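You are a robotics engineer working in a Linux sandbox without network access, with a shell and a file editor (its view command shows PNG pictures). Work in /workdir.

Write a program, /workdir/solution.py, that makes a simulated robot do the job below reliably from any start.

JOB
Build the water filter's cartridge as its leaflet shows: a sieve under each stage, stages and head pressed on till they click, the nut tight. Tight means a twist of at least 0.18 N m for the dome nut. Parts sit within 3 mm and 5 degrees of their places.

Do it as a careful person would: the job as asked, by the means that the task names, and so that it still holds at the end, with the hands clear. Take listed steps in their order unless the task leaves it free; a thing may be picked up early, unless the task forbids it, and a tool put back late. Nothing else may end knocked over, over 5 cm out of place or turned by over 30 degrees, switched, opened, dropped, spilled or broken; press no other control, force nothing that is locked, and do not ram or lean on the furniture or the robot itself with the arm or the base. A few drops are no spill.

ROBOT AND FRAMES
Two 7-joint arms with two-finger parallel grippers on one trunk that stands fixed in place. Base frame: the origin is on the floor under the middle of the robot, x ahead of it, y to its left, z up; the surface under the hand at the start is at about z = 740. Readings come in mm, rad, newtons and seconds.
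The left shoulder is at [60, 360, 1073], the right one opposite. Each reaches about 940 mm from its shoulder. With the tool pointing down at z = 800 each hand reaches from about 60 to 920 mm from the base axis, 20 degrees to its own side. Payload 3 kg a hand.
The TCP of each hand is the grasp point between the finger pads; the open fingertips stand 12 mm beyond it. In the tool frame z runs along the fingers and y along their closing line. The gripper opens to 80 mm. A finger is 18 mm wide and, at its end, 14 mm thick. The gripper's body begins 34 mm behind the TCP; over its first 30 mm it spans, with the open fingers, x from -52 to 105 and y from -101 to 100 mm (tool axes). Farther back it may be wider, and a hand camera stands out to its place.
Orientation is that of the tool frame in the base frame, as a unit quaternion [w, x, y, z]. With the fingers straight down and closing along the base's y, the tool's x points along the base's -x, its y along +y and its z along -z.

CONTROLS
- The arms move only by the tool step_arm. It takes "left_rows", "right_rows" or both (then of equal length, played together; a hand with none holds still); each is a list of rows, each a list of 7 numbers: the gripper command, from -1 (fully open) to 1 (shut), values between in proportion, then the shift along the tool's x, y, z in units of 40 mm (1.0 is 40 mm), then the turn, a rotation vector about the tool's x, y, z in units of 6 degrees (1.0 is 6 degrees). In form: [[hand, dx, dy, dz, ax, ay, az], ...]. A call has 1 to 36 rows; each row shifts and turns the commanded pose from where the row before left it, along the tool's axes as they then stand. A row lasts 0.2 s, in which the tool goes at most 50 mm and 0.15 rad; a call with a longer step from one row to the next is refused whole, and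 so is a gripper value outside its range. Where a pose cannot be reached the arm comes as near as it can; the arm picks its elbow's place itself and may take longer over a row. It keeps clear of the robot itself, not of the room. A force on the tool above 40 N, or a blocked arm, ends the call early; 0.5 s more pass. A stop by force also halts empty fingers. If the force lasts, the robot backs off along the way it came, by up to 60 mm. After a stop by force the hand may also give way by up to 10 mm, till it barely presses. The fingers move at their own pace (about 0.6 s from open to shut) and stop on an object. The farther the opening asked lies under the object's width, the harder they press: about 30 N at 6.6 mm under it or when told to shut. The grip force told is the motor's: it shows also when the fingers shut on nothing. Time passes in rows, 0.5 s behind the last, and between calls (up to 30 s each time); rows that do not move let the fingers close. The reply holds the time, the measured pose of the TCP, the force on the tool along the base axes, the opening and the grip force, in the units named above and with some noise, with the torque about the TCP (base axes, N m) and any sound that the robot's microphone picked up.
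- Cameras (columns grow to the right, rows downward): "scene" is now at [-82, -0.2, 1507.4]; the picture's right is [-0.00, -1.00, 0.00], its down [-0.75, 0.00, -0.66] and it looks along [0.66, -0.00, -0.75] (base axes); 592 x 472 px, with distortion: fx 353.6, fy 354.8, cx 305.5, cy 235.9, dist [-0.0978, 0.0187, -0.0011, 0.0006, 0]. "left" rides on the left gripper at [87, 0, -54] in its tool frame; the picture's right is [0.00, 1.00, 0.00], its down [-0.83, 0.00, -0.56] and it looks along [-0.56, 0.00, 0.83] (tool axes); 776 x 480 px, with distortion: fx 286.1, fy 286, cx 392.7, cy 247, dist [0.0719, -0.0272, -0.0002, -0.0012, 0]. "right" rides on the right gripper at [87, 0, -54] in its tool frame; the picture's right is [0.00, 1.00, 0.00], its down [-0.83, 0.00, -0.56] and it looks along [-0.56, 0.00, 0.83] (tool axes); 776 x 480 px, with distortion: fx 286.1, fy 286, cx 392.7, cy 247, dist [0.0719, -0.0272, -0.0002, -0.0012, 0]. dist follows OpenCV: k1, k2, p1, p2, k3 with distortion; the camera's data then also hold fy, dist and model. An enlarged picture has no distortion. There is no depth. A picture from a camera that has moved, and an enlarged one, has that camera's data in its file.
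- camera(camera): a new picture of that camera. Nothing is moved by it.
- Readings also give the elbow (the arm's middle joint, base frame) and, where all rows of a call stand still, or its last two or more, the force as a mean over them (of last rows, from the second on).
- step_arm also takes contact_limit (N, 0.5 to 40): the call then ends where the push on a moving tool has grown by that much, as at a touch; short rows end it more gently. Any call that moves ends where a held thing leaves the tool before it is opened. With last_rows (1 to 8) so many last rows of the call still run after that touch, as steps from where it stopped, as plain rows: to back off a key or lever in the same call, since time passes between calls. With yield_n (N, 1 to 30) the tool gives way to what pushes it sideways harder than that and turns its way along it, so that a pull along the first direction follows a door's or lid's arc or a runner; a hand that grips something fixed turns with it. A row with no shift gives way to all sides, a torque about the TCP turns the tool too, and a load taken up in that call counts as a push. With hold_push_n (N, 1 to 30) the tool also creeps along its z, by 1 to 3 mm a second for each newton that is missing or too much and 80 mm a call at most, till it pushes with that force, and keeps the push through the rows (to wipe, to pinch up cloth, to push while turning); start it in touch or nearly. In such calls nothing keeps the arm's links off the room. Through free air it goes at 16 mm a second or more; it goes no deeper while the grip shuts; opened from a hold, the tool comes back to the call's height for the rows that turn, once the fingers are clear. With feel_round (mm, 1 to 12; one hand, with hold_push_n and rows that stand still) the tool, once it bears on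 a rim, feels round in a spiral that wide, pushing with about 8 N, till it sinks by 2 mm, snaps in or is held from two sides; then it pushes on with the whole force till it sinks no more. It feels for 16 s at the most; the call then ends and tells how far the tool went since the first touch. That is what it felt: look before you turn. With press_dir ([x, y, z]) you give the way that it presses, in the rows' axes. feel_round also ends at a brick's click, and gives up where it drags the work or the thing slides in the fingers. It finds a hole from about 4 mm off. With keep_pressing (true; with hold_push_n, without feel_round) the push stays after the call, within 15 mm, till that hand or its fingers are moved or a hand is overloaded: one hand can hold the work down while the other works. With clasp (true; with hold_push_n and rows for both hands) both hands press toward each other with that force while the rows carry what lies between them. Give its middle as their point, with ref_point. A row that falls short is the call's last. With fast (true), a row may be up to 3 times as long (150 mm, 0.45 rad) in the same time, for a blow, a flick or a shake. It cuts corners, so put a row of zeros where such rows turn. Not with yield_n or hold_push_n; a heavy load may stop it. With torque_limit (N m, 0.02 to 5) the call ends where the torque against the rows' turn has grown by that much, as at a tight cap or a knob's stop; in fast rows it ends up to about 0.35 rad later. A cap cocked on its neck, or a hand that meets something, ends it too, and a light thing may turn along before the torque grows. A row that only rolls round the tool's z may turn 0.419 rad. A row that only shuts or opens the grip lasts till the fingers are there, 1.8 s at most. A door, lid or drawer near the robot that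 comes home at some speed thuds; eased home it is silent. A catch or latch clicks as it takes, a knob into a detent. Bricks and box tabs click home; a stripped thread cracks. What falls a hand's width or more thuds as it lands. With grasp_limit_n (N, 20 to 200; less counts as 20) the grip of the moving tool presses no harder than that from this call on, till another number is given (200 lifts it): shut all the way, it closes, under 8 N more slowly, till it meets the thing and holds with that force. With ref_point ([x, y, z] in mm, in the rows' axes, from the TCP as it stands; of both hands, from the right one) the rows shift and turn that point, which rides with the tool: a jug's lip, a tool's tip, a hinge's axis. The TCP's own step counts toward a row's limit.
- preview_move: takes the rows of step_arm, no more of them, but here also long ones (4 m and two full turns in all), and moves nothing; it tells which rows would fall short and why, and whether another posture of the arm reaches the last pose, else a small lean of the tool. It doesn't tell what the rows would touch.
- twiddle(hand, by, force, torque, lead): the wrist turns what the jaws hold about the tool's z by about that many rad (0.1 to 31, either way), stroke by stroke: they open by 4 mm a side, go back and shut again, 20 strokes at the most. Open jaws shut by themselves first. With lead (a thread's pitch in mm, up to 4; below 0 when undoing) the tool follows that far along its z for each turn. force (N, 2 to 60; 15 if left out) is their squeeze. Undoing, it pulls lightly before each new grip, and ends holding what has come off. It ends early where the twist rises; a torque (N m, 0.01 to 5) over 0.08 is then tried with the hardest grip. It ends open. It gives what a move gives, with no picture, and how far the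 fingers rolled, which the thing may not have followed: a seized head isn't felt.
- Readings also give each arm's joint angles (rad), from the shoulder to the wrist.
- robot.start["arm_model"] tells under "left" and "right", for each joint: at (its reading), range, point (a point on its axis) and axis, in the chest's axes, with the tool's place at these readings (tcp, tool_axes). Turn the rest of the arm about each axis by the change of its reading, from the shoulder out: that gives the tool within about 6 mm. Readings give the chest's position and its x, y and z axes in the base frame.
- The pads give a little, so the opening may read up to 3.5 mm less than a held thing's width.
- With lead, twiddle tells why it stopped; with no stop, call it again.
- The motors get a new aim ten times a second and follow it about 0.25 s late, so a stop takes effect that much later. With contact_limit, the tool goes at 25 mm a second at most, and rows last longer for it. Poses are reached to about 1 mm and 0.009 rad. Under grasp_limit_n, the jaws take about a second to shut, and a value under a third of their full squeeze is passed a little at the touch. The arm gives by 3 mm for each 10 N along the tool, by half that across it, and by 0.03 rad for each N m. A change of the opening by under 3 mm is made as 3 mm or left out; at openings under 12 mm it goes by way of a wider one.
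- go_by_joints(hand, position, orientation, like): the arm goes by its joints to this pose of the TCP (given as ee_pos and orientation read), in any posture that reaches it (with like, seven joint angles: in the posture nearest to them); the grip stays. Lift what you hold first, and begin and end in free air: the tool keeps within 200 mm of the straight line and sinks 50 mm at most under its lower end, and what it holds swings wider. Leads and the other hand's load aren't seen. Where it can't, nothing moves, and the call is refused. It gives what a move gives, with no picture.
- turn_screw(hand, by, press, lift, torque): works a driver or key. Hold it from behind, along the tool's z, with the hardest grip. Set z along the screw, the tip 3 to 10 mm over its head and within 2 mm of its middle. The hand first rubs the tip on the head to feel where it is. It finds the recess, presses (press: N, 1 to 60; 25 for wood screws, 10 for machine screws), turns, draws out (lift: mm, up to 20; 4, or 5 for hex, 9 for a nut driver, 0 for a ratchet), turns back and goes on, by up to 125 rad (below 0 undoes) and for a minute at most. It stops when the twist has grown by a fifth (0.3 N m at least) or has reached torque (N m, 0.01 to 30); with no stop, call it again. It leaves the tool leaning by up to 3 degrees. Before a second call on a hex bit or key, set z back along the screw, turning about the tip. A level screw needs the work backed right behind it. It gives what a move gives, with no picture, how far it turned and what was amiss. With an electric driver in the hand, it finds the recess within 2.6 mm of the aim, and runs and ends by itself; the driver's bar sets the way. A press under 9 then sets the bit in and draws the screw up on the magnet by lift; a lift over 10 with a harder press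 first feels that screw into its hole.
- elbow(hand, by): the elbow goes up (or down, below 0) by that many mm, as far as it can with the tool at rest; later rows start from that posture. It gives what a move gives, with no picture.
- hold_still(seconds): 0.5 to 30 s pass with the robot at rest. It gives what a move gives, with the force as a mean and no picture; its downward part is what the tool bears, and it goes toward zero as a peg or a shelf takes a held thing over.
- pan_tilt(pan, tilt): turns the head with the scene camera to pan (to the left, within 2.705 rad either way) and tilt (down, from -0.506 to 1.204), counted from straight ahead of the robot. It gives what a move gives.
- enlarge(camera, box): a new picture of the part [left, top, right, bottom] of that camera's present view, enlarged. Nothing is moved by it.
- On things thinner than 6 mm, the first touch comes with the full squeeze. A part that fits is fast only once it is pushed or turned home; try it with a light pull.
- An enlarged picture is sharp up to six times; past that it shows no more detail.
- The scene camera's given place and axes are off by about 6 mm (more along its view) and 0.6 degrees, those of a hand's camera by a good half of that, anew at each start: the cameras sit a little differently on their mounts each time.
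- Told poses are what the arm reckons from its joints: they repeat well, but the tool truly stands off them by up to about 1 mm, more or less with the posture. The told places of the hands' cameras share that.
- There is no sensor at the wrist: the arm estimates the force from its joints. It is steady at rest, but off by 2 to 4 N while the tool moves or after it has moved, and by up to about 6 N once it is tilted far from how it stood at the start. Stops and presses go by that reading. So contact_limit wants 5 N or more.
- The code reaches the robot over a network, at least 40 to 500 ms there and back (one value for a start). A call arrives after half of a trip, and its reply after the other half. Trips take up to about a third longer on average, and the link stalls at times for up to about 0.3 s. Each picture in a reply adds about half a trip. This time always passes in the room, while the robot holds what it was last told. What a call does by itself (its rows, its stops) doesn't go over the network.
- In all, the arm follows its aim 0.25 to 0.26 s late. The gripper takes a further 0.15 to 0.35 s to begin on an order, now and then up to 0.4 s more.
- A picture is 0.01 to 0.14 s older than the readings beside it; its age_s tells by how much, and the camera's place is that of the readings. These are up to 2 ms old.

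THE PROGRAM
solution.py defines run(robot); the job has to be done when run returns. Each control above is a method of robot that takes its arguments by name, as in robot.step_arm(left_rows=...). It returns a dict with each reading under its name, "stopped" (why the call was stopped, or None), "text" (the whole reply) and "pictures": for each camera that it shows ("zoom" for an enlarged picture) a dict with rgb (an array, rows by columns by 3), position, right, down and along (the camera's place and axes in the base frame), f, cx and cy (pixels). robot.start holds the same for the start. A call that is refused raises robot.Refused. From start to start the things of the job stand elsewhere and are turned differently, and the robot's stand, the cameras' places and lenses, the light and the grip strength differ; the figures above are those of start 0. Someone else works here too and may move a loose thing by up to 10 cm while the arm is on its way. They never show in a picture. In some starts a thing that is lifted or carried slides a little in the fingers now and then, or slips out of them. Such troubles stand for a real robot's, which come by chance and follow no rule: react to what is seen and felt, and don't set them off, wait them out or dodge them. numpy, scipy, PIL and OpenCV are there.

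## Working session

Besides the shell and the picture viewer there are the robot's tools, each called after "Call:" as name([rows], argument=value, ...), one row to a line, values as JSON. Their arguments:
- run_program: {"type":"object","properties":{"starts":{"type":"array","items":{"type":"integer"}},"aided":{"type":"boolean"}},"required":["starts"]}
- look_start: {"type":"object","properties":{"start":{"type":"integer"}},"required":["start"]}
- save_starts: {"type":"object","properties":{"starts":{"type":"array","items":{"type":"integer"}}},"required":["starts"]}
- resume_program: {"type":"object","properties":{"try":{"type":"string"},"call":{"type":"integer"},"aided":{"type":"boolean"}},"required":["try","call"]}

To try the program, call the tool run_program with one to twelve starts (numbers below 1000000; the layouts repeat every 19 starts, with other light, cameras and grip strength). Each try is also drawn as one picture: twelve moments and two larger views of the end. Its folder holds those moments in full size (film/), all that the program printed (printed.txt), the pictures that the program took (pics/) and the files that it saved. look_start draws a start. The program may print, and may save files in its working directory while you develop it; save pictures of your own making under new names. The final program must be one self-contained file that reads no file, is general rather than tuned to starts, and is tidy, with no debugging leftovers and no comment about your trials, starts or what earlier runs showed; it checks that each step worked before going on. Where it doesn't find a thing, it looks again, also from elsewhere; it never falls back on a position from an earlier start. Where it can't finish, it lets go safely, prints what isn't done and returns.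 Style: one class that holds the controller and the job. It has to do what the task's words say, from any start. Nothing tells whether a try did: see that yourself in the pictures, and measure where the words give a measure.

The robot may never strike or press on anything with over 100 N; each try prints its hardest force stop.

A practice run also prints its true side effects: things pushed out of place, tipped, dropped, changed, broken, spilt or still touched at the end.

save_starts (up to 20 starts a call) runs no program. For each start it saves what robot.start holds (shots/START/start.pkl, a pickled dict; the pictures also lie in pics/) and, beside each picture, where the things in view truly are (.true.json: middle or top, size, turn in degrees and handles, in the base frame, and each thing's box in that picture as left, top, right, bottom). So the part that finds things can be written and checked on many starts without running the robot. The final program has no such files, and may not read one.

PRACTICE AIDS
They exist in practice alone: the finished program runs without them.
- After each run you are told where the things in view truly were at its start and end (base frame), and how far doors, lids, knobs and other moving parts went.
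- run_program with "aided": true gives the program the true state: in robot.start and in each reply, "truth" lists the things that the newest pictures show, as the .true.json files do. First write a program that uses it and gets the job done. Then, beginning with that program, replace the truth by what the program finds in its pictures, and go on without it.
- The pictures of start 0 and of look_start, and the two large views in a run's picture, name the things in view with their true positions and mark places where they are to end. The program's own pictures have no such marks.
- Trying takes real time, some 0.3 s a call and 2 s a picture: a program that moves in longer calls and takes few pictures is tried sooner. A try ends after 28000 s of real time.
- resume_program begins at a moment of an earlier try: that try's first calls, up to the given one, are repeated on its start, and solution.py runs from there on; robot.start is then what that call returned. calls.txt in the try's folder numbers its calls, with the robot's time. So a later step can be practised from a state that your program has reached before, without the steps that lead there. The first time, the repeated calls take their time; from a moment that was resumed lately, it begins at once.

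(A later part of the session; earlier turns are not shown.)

Call:
run_program(starts=[4000,4001,4002,4003,4004,4005,4006,4007,4008,4009,4010,4011])

```text
start 4000: the program ran to its end; ended at 1323 s after 599 calls; force stops 0; side effects: none; picture: runs/039_start4000/film.png
truly, at the start (base frame, mm): sieve disc middle [627.0, 139.0, 758.0], turned -90.0 degrees; sieve disc middle [623.0, 224.0, 758.0], turned -90.0 degrees; sieve disc middle [542.0, 169.0, 758.0], turned -90.0 degrees; sieve disc middle [748.0, 128.0, 758.0], turned 94.0 degrees; rubber seal middle [547.0, -121.0, 762.0], turned -90.0 degrees; ceramic dome middle [497.0, -219.0, 774.0], turned -161.0 degrees; clay bead stage middle [588.0, -224.0, 775.0], turned 62.0 degrees; sand stage middle [463.0, 293.0, 763.0], turned -86.0 degrees; zeolite stage middle [748.0, -62.0, 775.0], turned -48.0 degrees; carbon stage middle [595.0, 350.0, 775.0], turned 20.0 degrees; cartridge head middle [632.0, -111.0, 793.0], turned -90.0 degrees; dome nut middle [601.0, -366.0, 748.0], turned -10.0 degrees; mineral stone cage middle [632.0, 14.0, 784.0], turned -90.0 degrees; filter parts board middle [632.0, 14.0, 750.0], turned -90.0 degrees; filter cartridge leaflet middle [910.0, -233.0, 873.0], turned -89.0 degrees
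truly, at the end (base frame, mm): sieve disc middle [635.0, 16.0, 808.0], turned -61.0 degrees; sieve disc middle [634.0, 16.0, 914.0], turned -91.0 degrees; sieve disc middle [636.0, 16.0, 879.0], turned -109.0 degrees; sieve disc middle [635.0, 16.0, 844.0], turned 65.0 degrees; rubber seal middle [636.0, 15.0, 974.0], turned -81.0 degrees; ceramic dome middle [636.0, 16.0, 999.0], turned -145.0 degrees; clay bead stage middle [635.0, 16.0, 829.0], turned 80.0 degrees; sand stage middle [635.0, 16.0, 864.0], turned 127.0 degrees; zeolite stage middle [635.0, 16.0, 899.0], turned -15.0 degrees; carbon stage middle [635.0, 16.0, 934.0], turned -17.0 degrees; cartridge head middle [635.0, 16.0, 988.0], turned -103.0 degrees; dome nut middle [635.0, 16.0, 1032.0], turned -50.0 degrees
Setback: the sand stage left the hand.
Setback: the nut left the hand.
The cartridge is built.

start 4001: the program ran to its end; ended at 886 s after 491 calls; force stops 0; side effects: none; picture: runs/039_start4001/film.png
truly, at the start (base frame, mm): sieve disc middle [657.0, 61.0, 758.0], turned -88.0 degrees; sieve disc middle [671.0, 132.0, 758.0], turned -10.0 degrees; sieve disc middle [495.0, 138.0, 747.0], turned -140.0 degrees; sieve disc middle [570.0, 160.0, 758.0], turned 172.0 degrees; rubber seal middle [588.0, -203.0, 762.0], turned -88.0 degrees; ceramic dome middle [785.0, 2.0, 774.0], turned 168.0 degrees; clay bead stage middle [514.0, -283.0, 769.0], turned 106.0 degrees; sand stage middle [804.0, -100.0, 775.0], turned 92.0 degrees; zeolite stage middle [665.0, -384.0, 775.0], turned 78.0 degrees; carbon stage middle [691.0, 263.0, 775.0], turned -47.0 degrees; cartridge head middle [673.0, -189.0, 793.0], turned -88.0 degrees; dome nut middle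 [782.0, -417.0, 753.0], turned 95.0 degrees; mineral stone cage middle [667.0, -64.0, 784.0], turned -88.0 degrees; filter parts board middle [667.0, -64.0, 750.0], turned -88.0 degrees; syrup stand leaflet middle [931.0, 172.0, 873.0], turned -88.0 degrees
truly, at the end (base frame, mm): sieve disc middle [670.0, -66.0, 808.0], turned -64.0 degrees; sieve disc middle [669.0, -66.0, 844.0], turned -1.0 degrees; sieve disc middle [669.0, -65.0, 914.0], turned -162.0 degrees; sieve disc middle [669.0, -65.0, 879.0], turned 152.0 degrees; rubber seal middle [670.0, -65.0, 974.0], turned -78.0 degrees; ceramic dome middle [669.0, -65.0, 999.0], turned -155.0 degrees; clay bead stage middle [670.0, -65.0, 829.0], turned 129.0 degrees; sand stage middle [670.0, -65.0, 864.0], turned 88.0 degrees; zeolite stage middle [670.0, -65.0, 899.0], turned 103.0 degrees; carbon stage middle [670.0, -65.0, 934.0], turned -68.0 degrees; cartridge head middle [670.0, -65.0, 988.0], turned -110.0 degrees; dome nut middle [670.0, -65.0, 1032.0], turned -52.0 degrees
The cartridge is built.

start 4002: the program ran to its end; ended at 861 s after 484 calls; force stops 0; side effects: none; picture: runs/039_start4002/film.png
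truly, at the start (base frame, mm): sieve disc middle [684.0, 38.0, 758.0], turned -96.0 degrees; sieve disc middle [528.0, 76.0, 747.0], turned 133.0 degrees; sieve disc middle [603.0, 76.0, 758.0], turned -96.0 degrees; sieve disc middle [679.0, 239.0, 758.0], turned -164.0 degrees; rubber seal middle [579.0, -213.0, 762.0], turned -96.0 degrees; ceramic dome middle [630.0, -317.0, 774.0], turned -79.0 degrees; clay bead stage middle [524.0, -300.0, 775.0], turned 177.0 degrees; sand stage middle [767.0, 30.0, 775.0], turned -16.0 degrees; zeolite stage middle [789.0, -221.0, 775.0], turned 117.0 degrees; carbon stage middle [774.0, 269.0, 769.0], turned 18.0 degrees; cartridge head middle [665.0, -211.0, 793.0], turned -96.0 degrees; dome nut middle [641.0, -401.0, 762.0], turned 97.0 degrees; mineral stone cage middle [677.0, -87.0, 784.0], turned -96.0 degrees; filter parts board middle [677.0, -87.0, 750.0], turned -96.0 degrees; filter cartridge leaflet middle [927.0, -338.0, 873.0], turned -96.0 degrees
truly, at the end (base frame, mm): sieve disc middle [683.0, -87.0, 879.0], turned -70.0 degrees; sieve disc middle [682.0, -87.0, 844.0], turned 153.0 degrees; sieve disc middle [683.0, -87.0, 808.0], turned -101.0 degrees; sieve disc middle [683.0, -86.0, 914.0], turned 174.0 degrees; rubber seal middle [683.0, -87.0, 974.0], turned -141.0 degrees; ceramic dome middle [683.0, -86.0, 999.0], turned -30.0 degrees; clay bead stage middle [682.0, -87.0, 829.0], turned -159.0 degrees; sand stage middle [682.0, -87.0, 864.0], turned -52.0 degrees; zeolite stage middle [682.0, -87.0, 899.0], turned 168.0 degrees; carbon stage middle [682.0, -87.0, 934.0], turned 76.0 degrees; cartridge head middle [682.0, -87.0, 988.0], turned -120.0 degrees; dome nut middle [682.0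, -87.0, 1032.0], turned -71.0 degrees
Setback: the sieve left the hand.
The cartridge is built.

start 4003: the program ran to its end; ended at 989 s after 505 calls; force stops 0; side effects: none; picture: runs/039_start4003/film.png
truly, at the start (base frame, mm): sieve disc middle [694.0, 134.0, 758.0], turned -96.0 degrees; sieve disc middle [697.0, 220.0, 758.0], turned -96.0 degrees; sieve disc middle [628.0, 167.0, 758.0], turned -16.0 degrees; sieve disc middle [571.0, 313.0, 757.0], turned 106.0 degrees; rubber seal middle [588.0, -116.0, 762.0], turned -96.0 degrees; ceramic dome middle [807.0, -126.0, 774.0], turned -92.0 degrees; clay bead stage middle [699.0, -357.0, 769.0], turned 60.0 degrees; sand stage middle [668.0, 401.0, 768.0], turned -177.0 degrees; zeolite stage middle [806.0, -2.0, 775.0], turned 170.0 degrees; carbon stage middle [779.0, 339.0, 775.0], turned -83.0 degrees; cartridge head middle [469.0, -116.0, 760.0], turned -175.0 degrees; dome nut middle [620.0, -276.0, 762.0], turned -75.0 degrees; mineral stone cage middle [686.0, 10.0, 784.0], turned -96.0 degrees; filter parts board middle [686.0, 10.0, 750.0], turned -96.0 degrees
truly, at the end (base frame, mm): sieve disc middle [689.0, 11.0, 808.0], turned -55.0 degrees; sieve disc middle [689.0, 10.0, 879.0], turned -125.0 degrees; sieve disc middle [690.0, 10.0, 844.0], turned 31.0 degrees; sieve disc middle [690.0, 10.0, 914.0], turned -65.0 degrees; rubber seal middle [690.0, 10.0, 975.0], turned -97.0 degrees; ceramic dome middle [690.0, 10.0, 1000.0], turned -48.0 degrees; clay bead stage middle [690.0, 10.0, 829.0], turned 7.0 degrees; sand stage middle [690.0, 10.0, 864.0], turned 72.0 degrees; zeolite stage middle [690.0, 10.0, 899.0], turned -162.0 degrees; carbon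 stage middle [690.0, 10.0, 934.0], turned -113.0 degrees; cartridge head middle [689.0, 10.0, 989.0], turned -70.0 degrees; dome nut middle [689.0, 10.0, 1033.0], turned 122.0 degrees
Setback: the fingers did not close on the sieve.
The cartridge is built.

start 4004: the program ran to its end; ended at 909 s after 508 calls; force stops 0; side effects: none; picture: runs/039_start4004/film.png
truly, at the start (base frame, mm): sieve disc middle [626.0, 135.0, 758.0], turned -91.0 degrees; sieve disc middle [623.0, 220.0, 758.0], turned -91.0 degrees; sieve disc middle [378.0, 72.0, 747.0], turned -20.0 degrees; sieve disc middle [502.0, 259.0, 758.0], turned -6.0 degrees; rubber seal middle [540.0, -123.0, 762.0], turned -91.0 degrees; ceramic dome middle [595.0, -304.0, 774.0], turned 126.0 degrees; clay bead stage middle [701.0, -305.0, 775.0], turned -151.0 degrees; sand stage middle [730.0, 136.0, 775.0], turned 113.0 degrees; zeolite stage middle [740.0, -193.0, 775.0], turned 34.0 degrees; carbon stage middle [717.0, 398.0, 769.0], turned -167.0 degrees; cartridge head middle [463.0, -133.0, 765.0], turned 40.0 degrees; dome nut middle [678.0, -112.0, 762.0], turned 158.0 degrees; mineral stone cage middle [628.0, 10.0, 784.0], turned -91.0 degrees; filter parts board middle [628.0, 10.0, 750.0], turned -91.0 degrees
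truly, at the end (base frame, mm): sieve disc middle [630.0, 9.0, 879.0], turned -58.0 degrees; sieve disc middle [630.0, 10.0, 808.0], turned -109.0 degrees; sieve disc middle [630.0, 9.0, 844.0], turned -6.0 degrees; sieve disc middle [631.0, 10.0, 914.0], turned -24.0 degrees; rubber seal middle [631.0, 9.0, 974.0], turned -93.0 degrees; ceramic dome middle [631.0, 9.0, 999.0], turned 110.0 degrees; clay bead stage middle [630.0, 9.0, 829.0], turned -118.0 degrees; sand stage middle [630.0, 9.0, 864.0], turned 96.0 degrees; zeolite stage middle [630.0, 9.0, 899.0], turned 51.0 degrees; carbon stage middle [630.0, 9.0, 934.0], turned 93.0 degrees; cartridge head middle [630.0, 9.0, 988.0], turned -77.0 degrees; dome nut middle [630.0, 9.0, 1032.0], turned -57.0 degrees
Setback: the dome is not where it was.
The cartridge is built.

start 4005: the program ran to its end; ended at 942 s after 490 calls; force stops 0; side effects: none; picture: runs/039_start4005/film.png
truly, at the start (base frame, mm): sieve disc middle [492.0, 136.0, 747.0], turned 171.0 degrees; sieve disc middle [647.0, 190.0, 758.0], turned -83.0 degrees; sieve disc middle [574.0, 125.0, 758.0], turned -83.0 degrees; sieve disc middle [659.0, 368.0, 747.0], turned 73.0 degrees; rubber seal middle [614.0, -162.0, 762.0], turned -83.0 degrees; ceramic dome middle [704.0, -349.0, 774.0], turned -9.0 degrees; clay bead stage middle [833.0, -374.0, 763.0], turned 179.0 degrees; sand stage middle [781.0, 121.0, 775.0], turned 60.0 degrees; zeolite stage middle [630.0, -257.0, 775.0], turned 117.0 degrees; carbon stage middle [779.0, 256.0, 775.0], turned -73.0 degrees; cartridge head middle [697.0, -142.0, 793.0], turned -83.0 degrees; dome nut middle [773.0, -304.0, 762.0], turned -108.0 degrees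; mineral stone cage middle [682.0, -18.0, 784.0], turned -83.0 degrees; filter parts board middle [682.0, -18.0, 750.0], turned -83.0 degrees; filter cartridge leaflet middle [971.0, -239.0, 873.0], turned -85.0 degrees
truly, at the end (base frame, mm): sieve disc middle [686.0, -20.0, 879.0], turned 168.0 degrees; sieve disc middle [686.0, -19.0, 844.0], turned -100.0 degrees; sieve disc middle [686.0, -21.0, 808.0], turned -84.0 degrees; sieve disc middle [686.0, -20.0, 914.0], turned 44.0 degrees; rubber seal middle [686.0, -19.0, 974.0], turned -83.0 degrees; ceramic dome middle [686.0, -19.0, 999.0], turned 7.0 degrees; clay bead stage middle [686.0, -19.0, 829.0], turned -153.0 degrees; sand stage middle [686.0, -19.0, 864.0], turned 42.0 degrees; zeolite stage middle [686.0, -19.0, 899.0], turned 127.0 degrees; carbon stage middle [686.0, -19.0, 934.0], turned -94.0 degrees; cartridge head middle [686.0, -19.0, 988.0], turned -123.0 degrees; dome nut middle [686.0, -19.0, 1032.0], turned -73.0 degrees
The cartridge is built.

start 4006: the program ran to its end; ended at 877 s after 488 calls; force stops 0; side effects: none; picture: runs/039_start4006/film.png
truly, at the start (base frame, mm): sieve disc middle [403.0, 92.0, 747.0], turned -78.0 degrees; sieve disc middle [605.0, 112.0, 758.0], turned -68.0 degrees; sieve disc middle [501.0, 101.0, 758.0], turned 3.0 degrees; sieve disc middle [562.0, 235.0, 758.0], turned -138.0 degrees; rubber seal middle [524.0, -193.0, 762.0], turned -91.0 degrees; ceramic dome middle [434.0, -317.0, 762.0], turned -135.0 degrees; clay bead stage middle [671.0, -394.0, 775.0], turned -177.0 degrees; sand stage middle [717.0, 163.0, 775.0], turned 30.0 degrees; zeolite stage middle [705.0, -283.0, 775.0], turned -117.0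 degrees; carbon stage middle [705.0, 297.0, 770.0], turned 103.0 degrees; cartridge head middle [609.0, -184.0, 793.0], turned -91.0 degrees; dome nut middle [681.0, -160.0, 762.0], turned -137.0 degrees; mineral stone cage middle [611.0, -59.0, 784.0], turned -91.0 degrees; filter parts board middle [611.0, -59.0, 750.0], turned -91.0 degrees; filter cartridge leaflet middle [888.0, -296.0, 873.0], turned -91.0 degrees; syrup stand leaflet middle [889.0, 161.0, 873.0], turned -91.0 degrees
truly, at the end (base frame, mm): sieve disc middle [615.0, -59.0, 808.0], turned -75.0 degrees; sieve disc middle [614.0, -60.0, 844.0], turned -5.0 degrees; sieve disc middle [614.0, -60.0, 914.0], turned -160.0 degrees; rubber seal middle [615.0, -59.0, 974.0], turned -88.0 degrees; ceramic dome middle [615.0, -60.0, 999.0], turned -112.0 degrees; clay bead stage middle [615.0, -60.0, 829.0], turned -149.0 degrees; sand stage middle [615.0, -60.0, 864.0], turned 7.0 degrees; zeolite stage middle [615.0, -60.0, 899.0], turned -90.0 degrees; carbon stage middle [615.0, -60.0, 934.0], turned 153.0 degrees; cartridge head middle [615.0, -60.0, 988.0], turned -109.0 degrees; dome nut middle [615.0, -60.0, 1032.0], turned 49.0 degrees
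The cartridge is built.

start 4007: the program ran to its end; ended at 1290 s after 569 calls; force stops 0; side effects: none; picture: runs/039_start4007/film.png
truly, at the start (base frame, mm): sieve disc middle [690.0, 77.0, 758.0], turned -86.0 degrees; sieve disc middle [679.0, 161.0, 758.0], turned -86.0 degrees; sieve disc middle [603.0, 101.0, 758.0], turned -86.0 degrees; sieve disc middle [527.0, 174.0, 753.0], turned -133.0 degrees; rubber seal middle [629.0, -188.0, 762.0], turned -86.0 degrees; ceramic dome middle [721.0, -329.0, 774.0], turned 88.0 degrees; clay bead stage middle [821.0, -372.0, 775.0], turned 89.0 degrees; sand stage middle [636.0, 304.0, 770.0], turned -107.0 degrees; zeolite stage middle [843.0, -266.0, 775.0], turned 68.0 degrees; carbon stage middle [788.0, 128.0, 775.0], turned 118.0 degrees; cartridge head middle [480.0, 93.0, 760.0], turned -178.0 degrees; dome nut middle [887.0, -192.0, 749.0], turned -94.0 degrees; mineral stone cage middle [704.0, -47.0, 784.0], turned -86.0 degrees; filter parts board middle [704.0, -47.0, 750.0], turned -86.0 degrees
truly, at the end (base frame, mm): sieve disc middle [709.0, -47.0, 808.0], turned -7.0 degrees; sieve disc middle [709.0, -47.0, 879.0], turned -103.0 degrees; sieve disc middle [709.0, -47.0, 844.0], turned -97.0 degrees; sieve disc middle [709.0, -47.0, 914.0], turned -129.0 degrees; rubber seal middle [710.0, -47.0, 974.0], turned -87.0 degrees; ceramic dome middle [710.0, -47.0, 999.0], turned 111.0 degrees; clay bead stage middle [709.0, -47.0, 829.0], turned 101.0 degrees; sand stage middle [709.0, -47.0, 864.0], turned -51.0 degrees; zeolite stage middle [709.0, -47.0, 899.0], turned 93.0 degrees; carbon stage middle [709.0, -47.0, 934.0], turned 101.0 degrees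; cartridge head middle [709.0, -47.0, 988.0], turned 72.0 degrees; dome nut middle [709.0, -47.0, 1032.0], turned -64.0 degrees
Setback: there is no clear way for the left arm.
Setback: the dome left the hand.
The cartridge is built.

start 4008: the program ran to its end; ended at 1121 s after 499 calls; force stops 0; side effects: none; picture: runs/039_start4008/film.png
truly, at the start (base frame, mm): sieve disc middle [693.0, 74.0, 758.0], turned -96.0 degrees; sieve disc middle [698.0, 159.0, 758.0], turned -96.0 degrees; sieve disc middle [612.0, 113.0, 758.0], turned -96.0 degrees; sieve disc middle [541.0, 218.0, 747.0], turned 120.0 degrees; rubber seal middle [586.0, -176.0, 762.0], turned -96.0 degrees; ceramic dome middle [580.0, -276.0, 774.0], turned -25.0 degrees; clay bead stage middle [764.0, -286.0, 775.0], turned -105.0 degrees; sand stage middle [789.0, 124.0, 775.0], turned -96.0 degrees; zeolite stage middle [760.0, -429.0, 768.0], turned 59.0 degrees; carbon stage middle [832.0, 325.0, 769.0], turned -18.0 degrees; cartridge head middle [675.0, -205.0, 772.0], turned -14.0 degrees; dome nut middle [644.0, -405.0, 750.0], turned -21.0 degrees; mineral stone cage middle [685.0, -51.0, 784.0], turned -96.0 degrees; filter parts board middle [685.0, -51.0, 750.0], turned -96.0 degrees; filter cartridge leaflet middle [936.0, -337.0, 873.0], turned -97.0 degrees; syrup stand leaflet middle [981.0, 144.0, 873.0], turned -96.0 degrees
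truly, at the end (base frame, mm): sieve disc middle [687.0, -53.0, 808.0], turned -20.0 degrees; sieve disc middle [688.0, -52.0, 879.0], turned -111.0 degrees; sieve disc middle [688.0, -52.0, 844.0], turned -100.0 degrees; sieve disc middle [687.0, -51.0, 914.0], turned 71.0 degrees; rubber seal middle [688.0, -51.0, 974.0], turned -117.0 degrees; ceramic dome middle [688.0, -51.0, 999.0], turned -15.0 degrees; clay bead stage middle [688.0, -52.0, 829.0], turned -79.0 degrees; sand stage middle [688.0, -52.0, 864.0], turned -114.0 degrees; zeolite stage middle [688.0, -52.0, 899.0], turned 86.0 degrees; carbon stage middle [688.0, -52.0, 934.0], turned 30.0 degrees; cartridge head middle [688.0, -52.0, 988.0], turned -75.0 degrees; dome nut middle [688.0, -52.0, 1032.0], turned 124.0 degrees
The cartridge is built.

start 4009: the program ran to its end; ended at 959 s after 477 calls; force stops 0; side effects: none; picture: runs/039_start4009/film.png
truly, at the start (base frame, mm): sieve disc middle [528.0, 190.0, 758.0], turned 51.0 degrees; sieve disc middle [621.0, 235.0, 758.0], turned -84.0 degrees; sieve disc middle [418.0, 145.0, 747.0], turned -149.0 degrees; sieve disc middle [505.0, 289.0, 758.0], turned 154.0 degrees; rubber seal middle [584.0, -116.0, 762.0], turned -84.0 degrees; ceramic dome middle [676.0, -250.0, 774.0], turned -112.0 degrees; clay bead stage middle [759.0, -339.0, 763.0], turned -152.0 degrees; sand stage middle [783.0, 19.0, 775.0], turned 25.0 degrees; zeolite stage middle [737.0, -131.0, 775.0], turned 155.0 degrees; carbon stage middle [642.0, 329.0, 775.0], turned -109.0 degrees; cartridge head middle [670.0, -146.0, 772.0], turned 9.0 degrees; dome nut middle [557.0, -257.0, 762.0], turned 100.0 degrees; mineral stone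 cage middle [654.0, 27.0, 784.0], turned -84.0 degrees; filter parts board middle [654.0, 27.0, 750.0], turned -84.0 degrees; filter cartridge leaflet middle [950.0, -167.0, 873.0], turned -84.0 degrees; syrup stand leaflet middle [902.0, 280.0, 873.0], turned -84.0 degrees
truly, at the end (base frame, mm): sieve disc middle [660.0, 29.0, 808.0], turned 37.0 degrees; sieve disc middle [660.0, 29.0, 844.0], turned -53.0 degrees; sieve disc middle [658.0, 29.0, 879.0], turned -149.0 degrees; sieve disc middle [659.0, 30.0, 914.0], turned 139.0 degrees; rubber seal middle [660.0, 30.0, 974.0], turned -85.0 degrees; ceramic dome middle [658.0, 29.0, 999.0], turned -99.0 degrees; clay bead stage middle [659.0, 29.0, 829.0], turned -119.0 degrees; sand stage middle [659.0, 29.0, 864.0], turned -93.0 degrees; zeolite stage middle [659.0, 29.0, 899.0], turned 173.0 degrees; carbon stage middle [659.0, 29.0, 934.0], turned -139.0 degrees; cartridge head middle [659.0, 29.0, 988.0], turned 155.0 degrees; dome nut middle [659.0, 29.0, 1032.0], turned 114.0 degrees
The cartridge is built.

start 4010: the program ran to its end; ended at 918 s after 474 calls; force stops 0; side effects: none; picture: runs/039_start4010/film.png
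truly, at the start (base frame, mm): sieve disc middle [669.0, 40.0, 758.0], turned -95.0 degrees; sieve disc middle [671.0, 125.0, 758.0], turned -95.0 degrees; sieve disc middle [549.0, 99.0, 758.0], turned -109.0 degrees; sieve disc middle [617.0, 197.0, 758.0], turned -169.0 degrees; rubber seal middle [567.0, -212.0, 762.0], turned -95.0 degrees; ceramic dome middle [743.0, -238.0, 774.0], turned 90.0 degrees; clay bead stage middle [668.0, -459.0, 763.0], turned -131.0 degrees; sand stage middle [785.0, -110.0, 775.0], turned -171.0 degrees; zeolite stage middle [766.0, -348.0, 775.0], turned -173.0 degrees; carbon stage middle [743.0, 196.0, 775.0], turned -59.0 degrees; cartridge head middle [652.0, -210.0, 793.0], turned -95.0 degrees; dome nut middle [747.0, -454.0, 750.0], turned 163.0 degrees; mineral stone cage middle [663.0, -85.0, 784.0], turned -95.0 degrees; filter parts board middle [663.0, -85.0, 750.0], turned -95.0 degrees
truly, at the end (base frame, mm): sieve disc middle [666.0, -85.0, 808.0], turned -72.0 degrees; sieve disc middle [666.0, -85.0, 844.0], turned -131.0 degrees; sieve disc middle [665.0, -85.0, 879.0], turned -116.0 degrees; sieve disc middle [665.0, -85.0, 914.0], turned 172.0 degrees; rubber seal middle [667.0, -85.0, 974.0], turned -91.0 degrees; ceramic dome middle [665.0, -84.0, 999.0], turned 52.0 degrees; clay bead stage middle [666.0, -85.0, 829.0], turned -91.0 degrees; sand stage middle [666.0, -85.0, 864.0], turned -176.0 degrees; zeolite stage middle [666.0, -85.0, 899.0], turned -149.0 degrees; carbon stage middle [666.0, -85.0, 934.0], turned -82.0 degrees; cartridge head middle [666.0, -85.0, 988.0], turned -84.0 degrees; dome nut middle [666.0, -85.0, 1032.0], turned -67.0 degrees
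The cartridge is built.

start 4011: the program ran to its end; ended at 1031 s after 533 calls; force stops 0; side effects: none; picture: runs/039_start4011/film.png
truly, at the start (base frame, mm): sieve disc middle [498.0, -37.0, 747.0], turned 116.0 degrees; sieve disc middle [680.0, -9.0, 758.0], turned 101.0 degrees; sieve disc middle [579.0, -25.0, 758.0], turned -87.0 degrees; sieve disc middle [638.0, 159.0, 758.0], turned 55.0 degrees; rubber seal middle [601.0, -315.0, 762.0], turned -87.0 degrees; ceramic dome middle [682.0, -444.0, 774.0], turned 112.0 degrees; clay bead stage middle [802.0, -231.0, 775.0], turned -155.0 degrees; sand stage middle [762.0, -40.0, 775.0], turned 15.0 degrees; zeolite stage middle [818.0, -405.0, 775.0], turned -178.0 degrees; carbon stage middle [765.0, 130.0, 775.0], turned -144.0 degrees; cartridge head middle [685.0, -300.0, 793.0], turned -87.0 degrees; dome nut middle [856.0, -528.0, 748.0], turned 37.0 degrees; mineral stone cage middle [678.0, -175.0, 784.0], turned -87.0 degrees; filter parts board middle [678.0, -175.0, 750.0], turned -87.0 degrees
truly, at the end (base frame, mm): sieve disc middle [680.0, -175.0, 879.0], turned 101.0 degrees; sieve disc middle [679.0, -176.0, 808.0], turned -17.0 degrees; sieve disc middle [680.0, -175.0, 844.0], turned -130.0 degrees; sieve disc middle [679.0, -175.0, 914.0], turned 25.0 degrees; rubber seal middle [680.0, -175.0, 974.0], turned -99.0 degrees; ceramic dome middle [678.0, -175.0, 999.0], turned 140.0 degrees; clay bead stage middle [679.0, -175.0, 829.0], turned -153.0 degrees; sand stage middle [679.0, -175.0, 864.0], turned 1.0 degrees; zeolite stage middle [679.0, -175.0, 899.0], turned -163.0 degrees; carbon stage middle [679.0, -175.0, 934.0], turned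 38.0 degrees; cartridge head middle [679.0, -175.0, 988.0], turned -120.0 degrees; dome nut middle [679.0, -175.0, 1032.0], turned -77.0 degrees
Setback: there is no clear way for the left arm.
The cartridge is built.
```

```bash
cd /workdir && md5sum solution.py dev/final_v10.py && ls runs | tail -15 && ls runs/039_start4003
```

```text
b8a5c9cee8a476b2540e8877fb6c1210  solution.py
b8a5c9cee8a476b2540e8877fb6c1210  dev/final_v10.py
037_start283
037_start302
038_start302
039_start4000
039_start4001
039_start4002
039_start4003
039_start4004
039_start4005
039_start4006
039_start4007
039_start4008
039_start4009
039_start4010
039_start4011
calls.txt
film
film.png
pics
printed.txt
solution.py
```

View /workdir/runs/039_start4003/film.png

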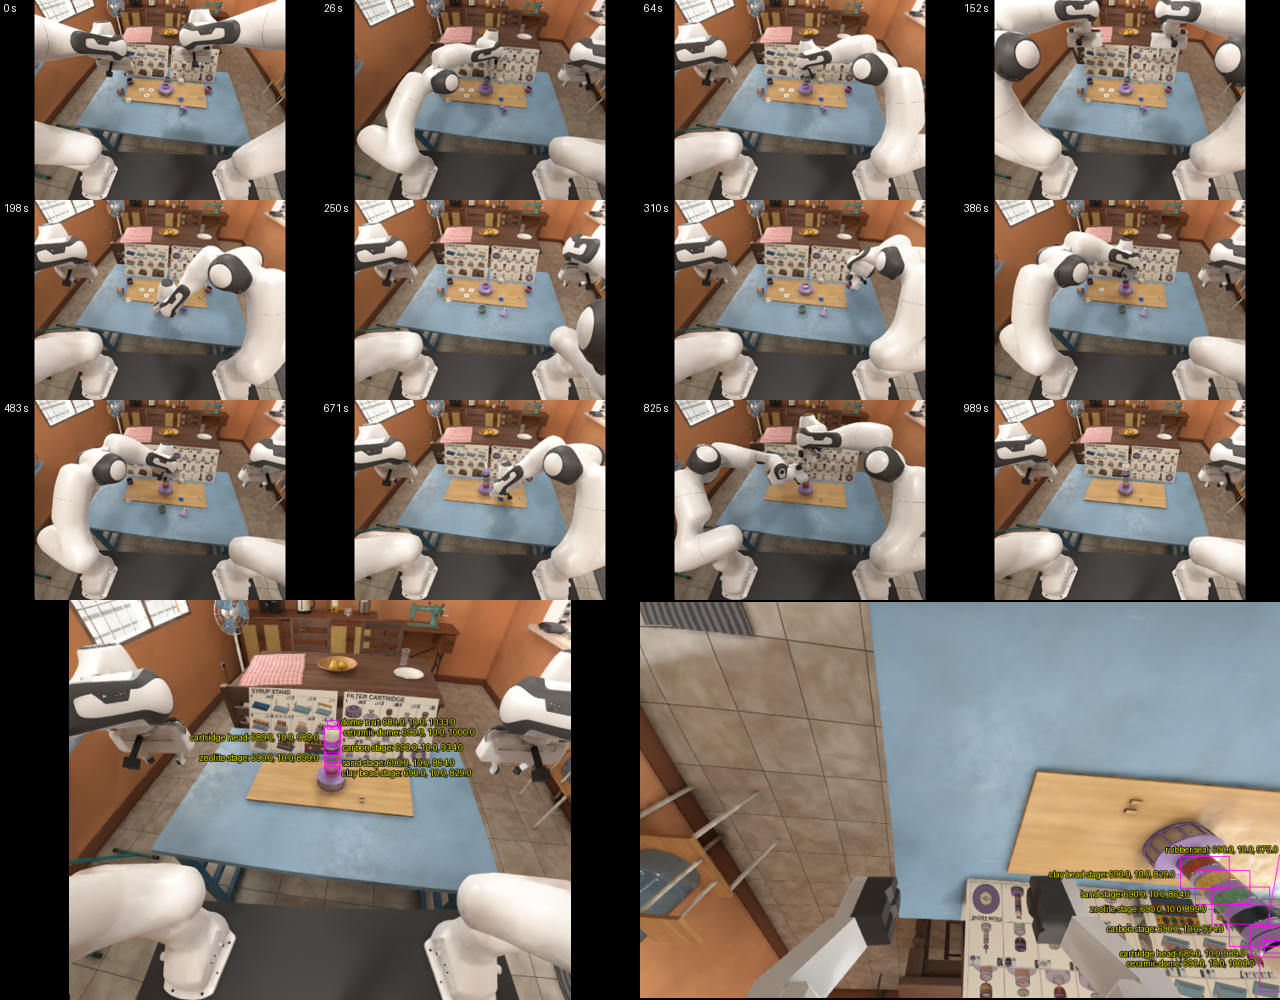

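```bash
cd /workdir && cat runs/039_start4003/printed.txt; echo ------; cat runs/039_start4006/printed.txt; ls runs/039_start4006/pics | wc -l; ls runs/039_start4006/film
```

```text
Setback: the fingers did not close on the sieve.
The cartridge is built.
------
The cartridge is built.
224
00_0s.png
01_26s.png
02_91s.png
03_131s.png
04_167s.png
05_209s.png
06_292s.png
07_366s.png
08_458s.png
09_565s.png
10_773s.png
11_877s.png
```

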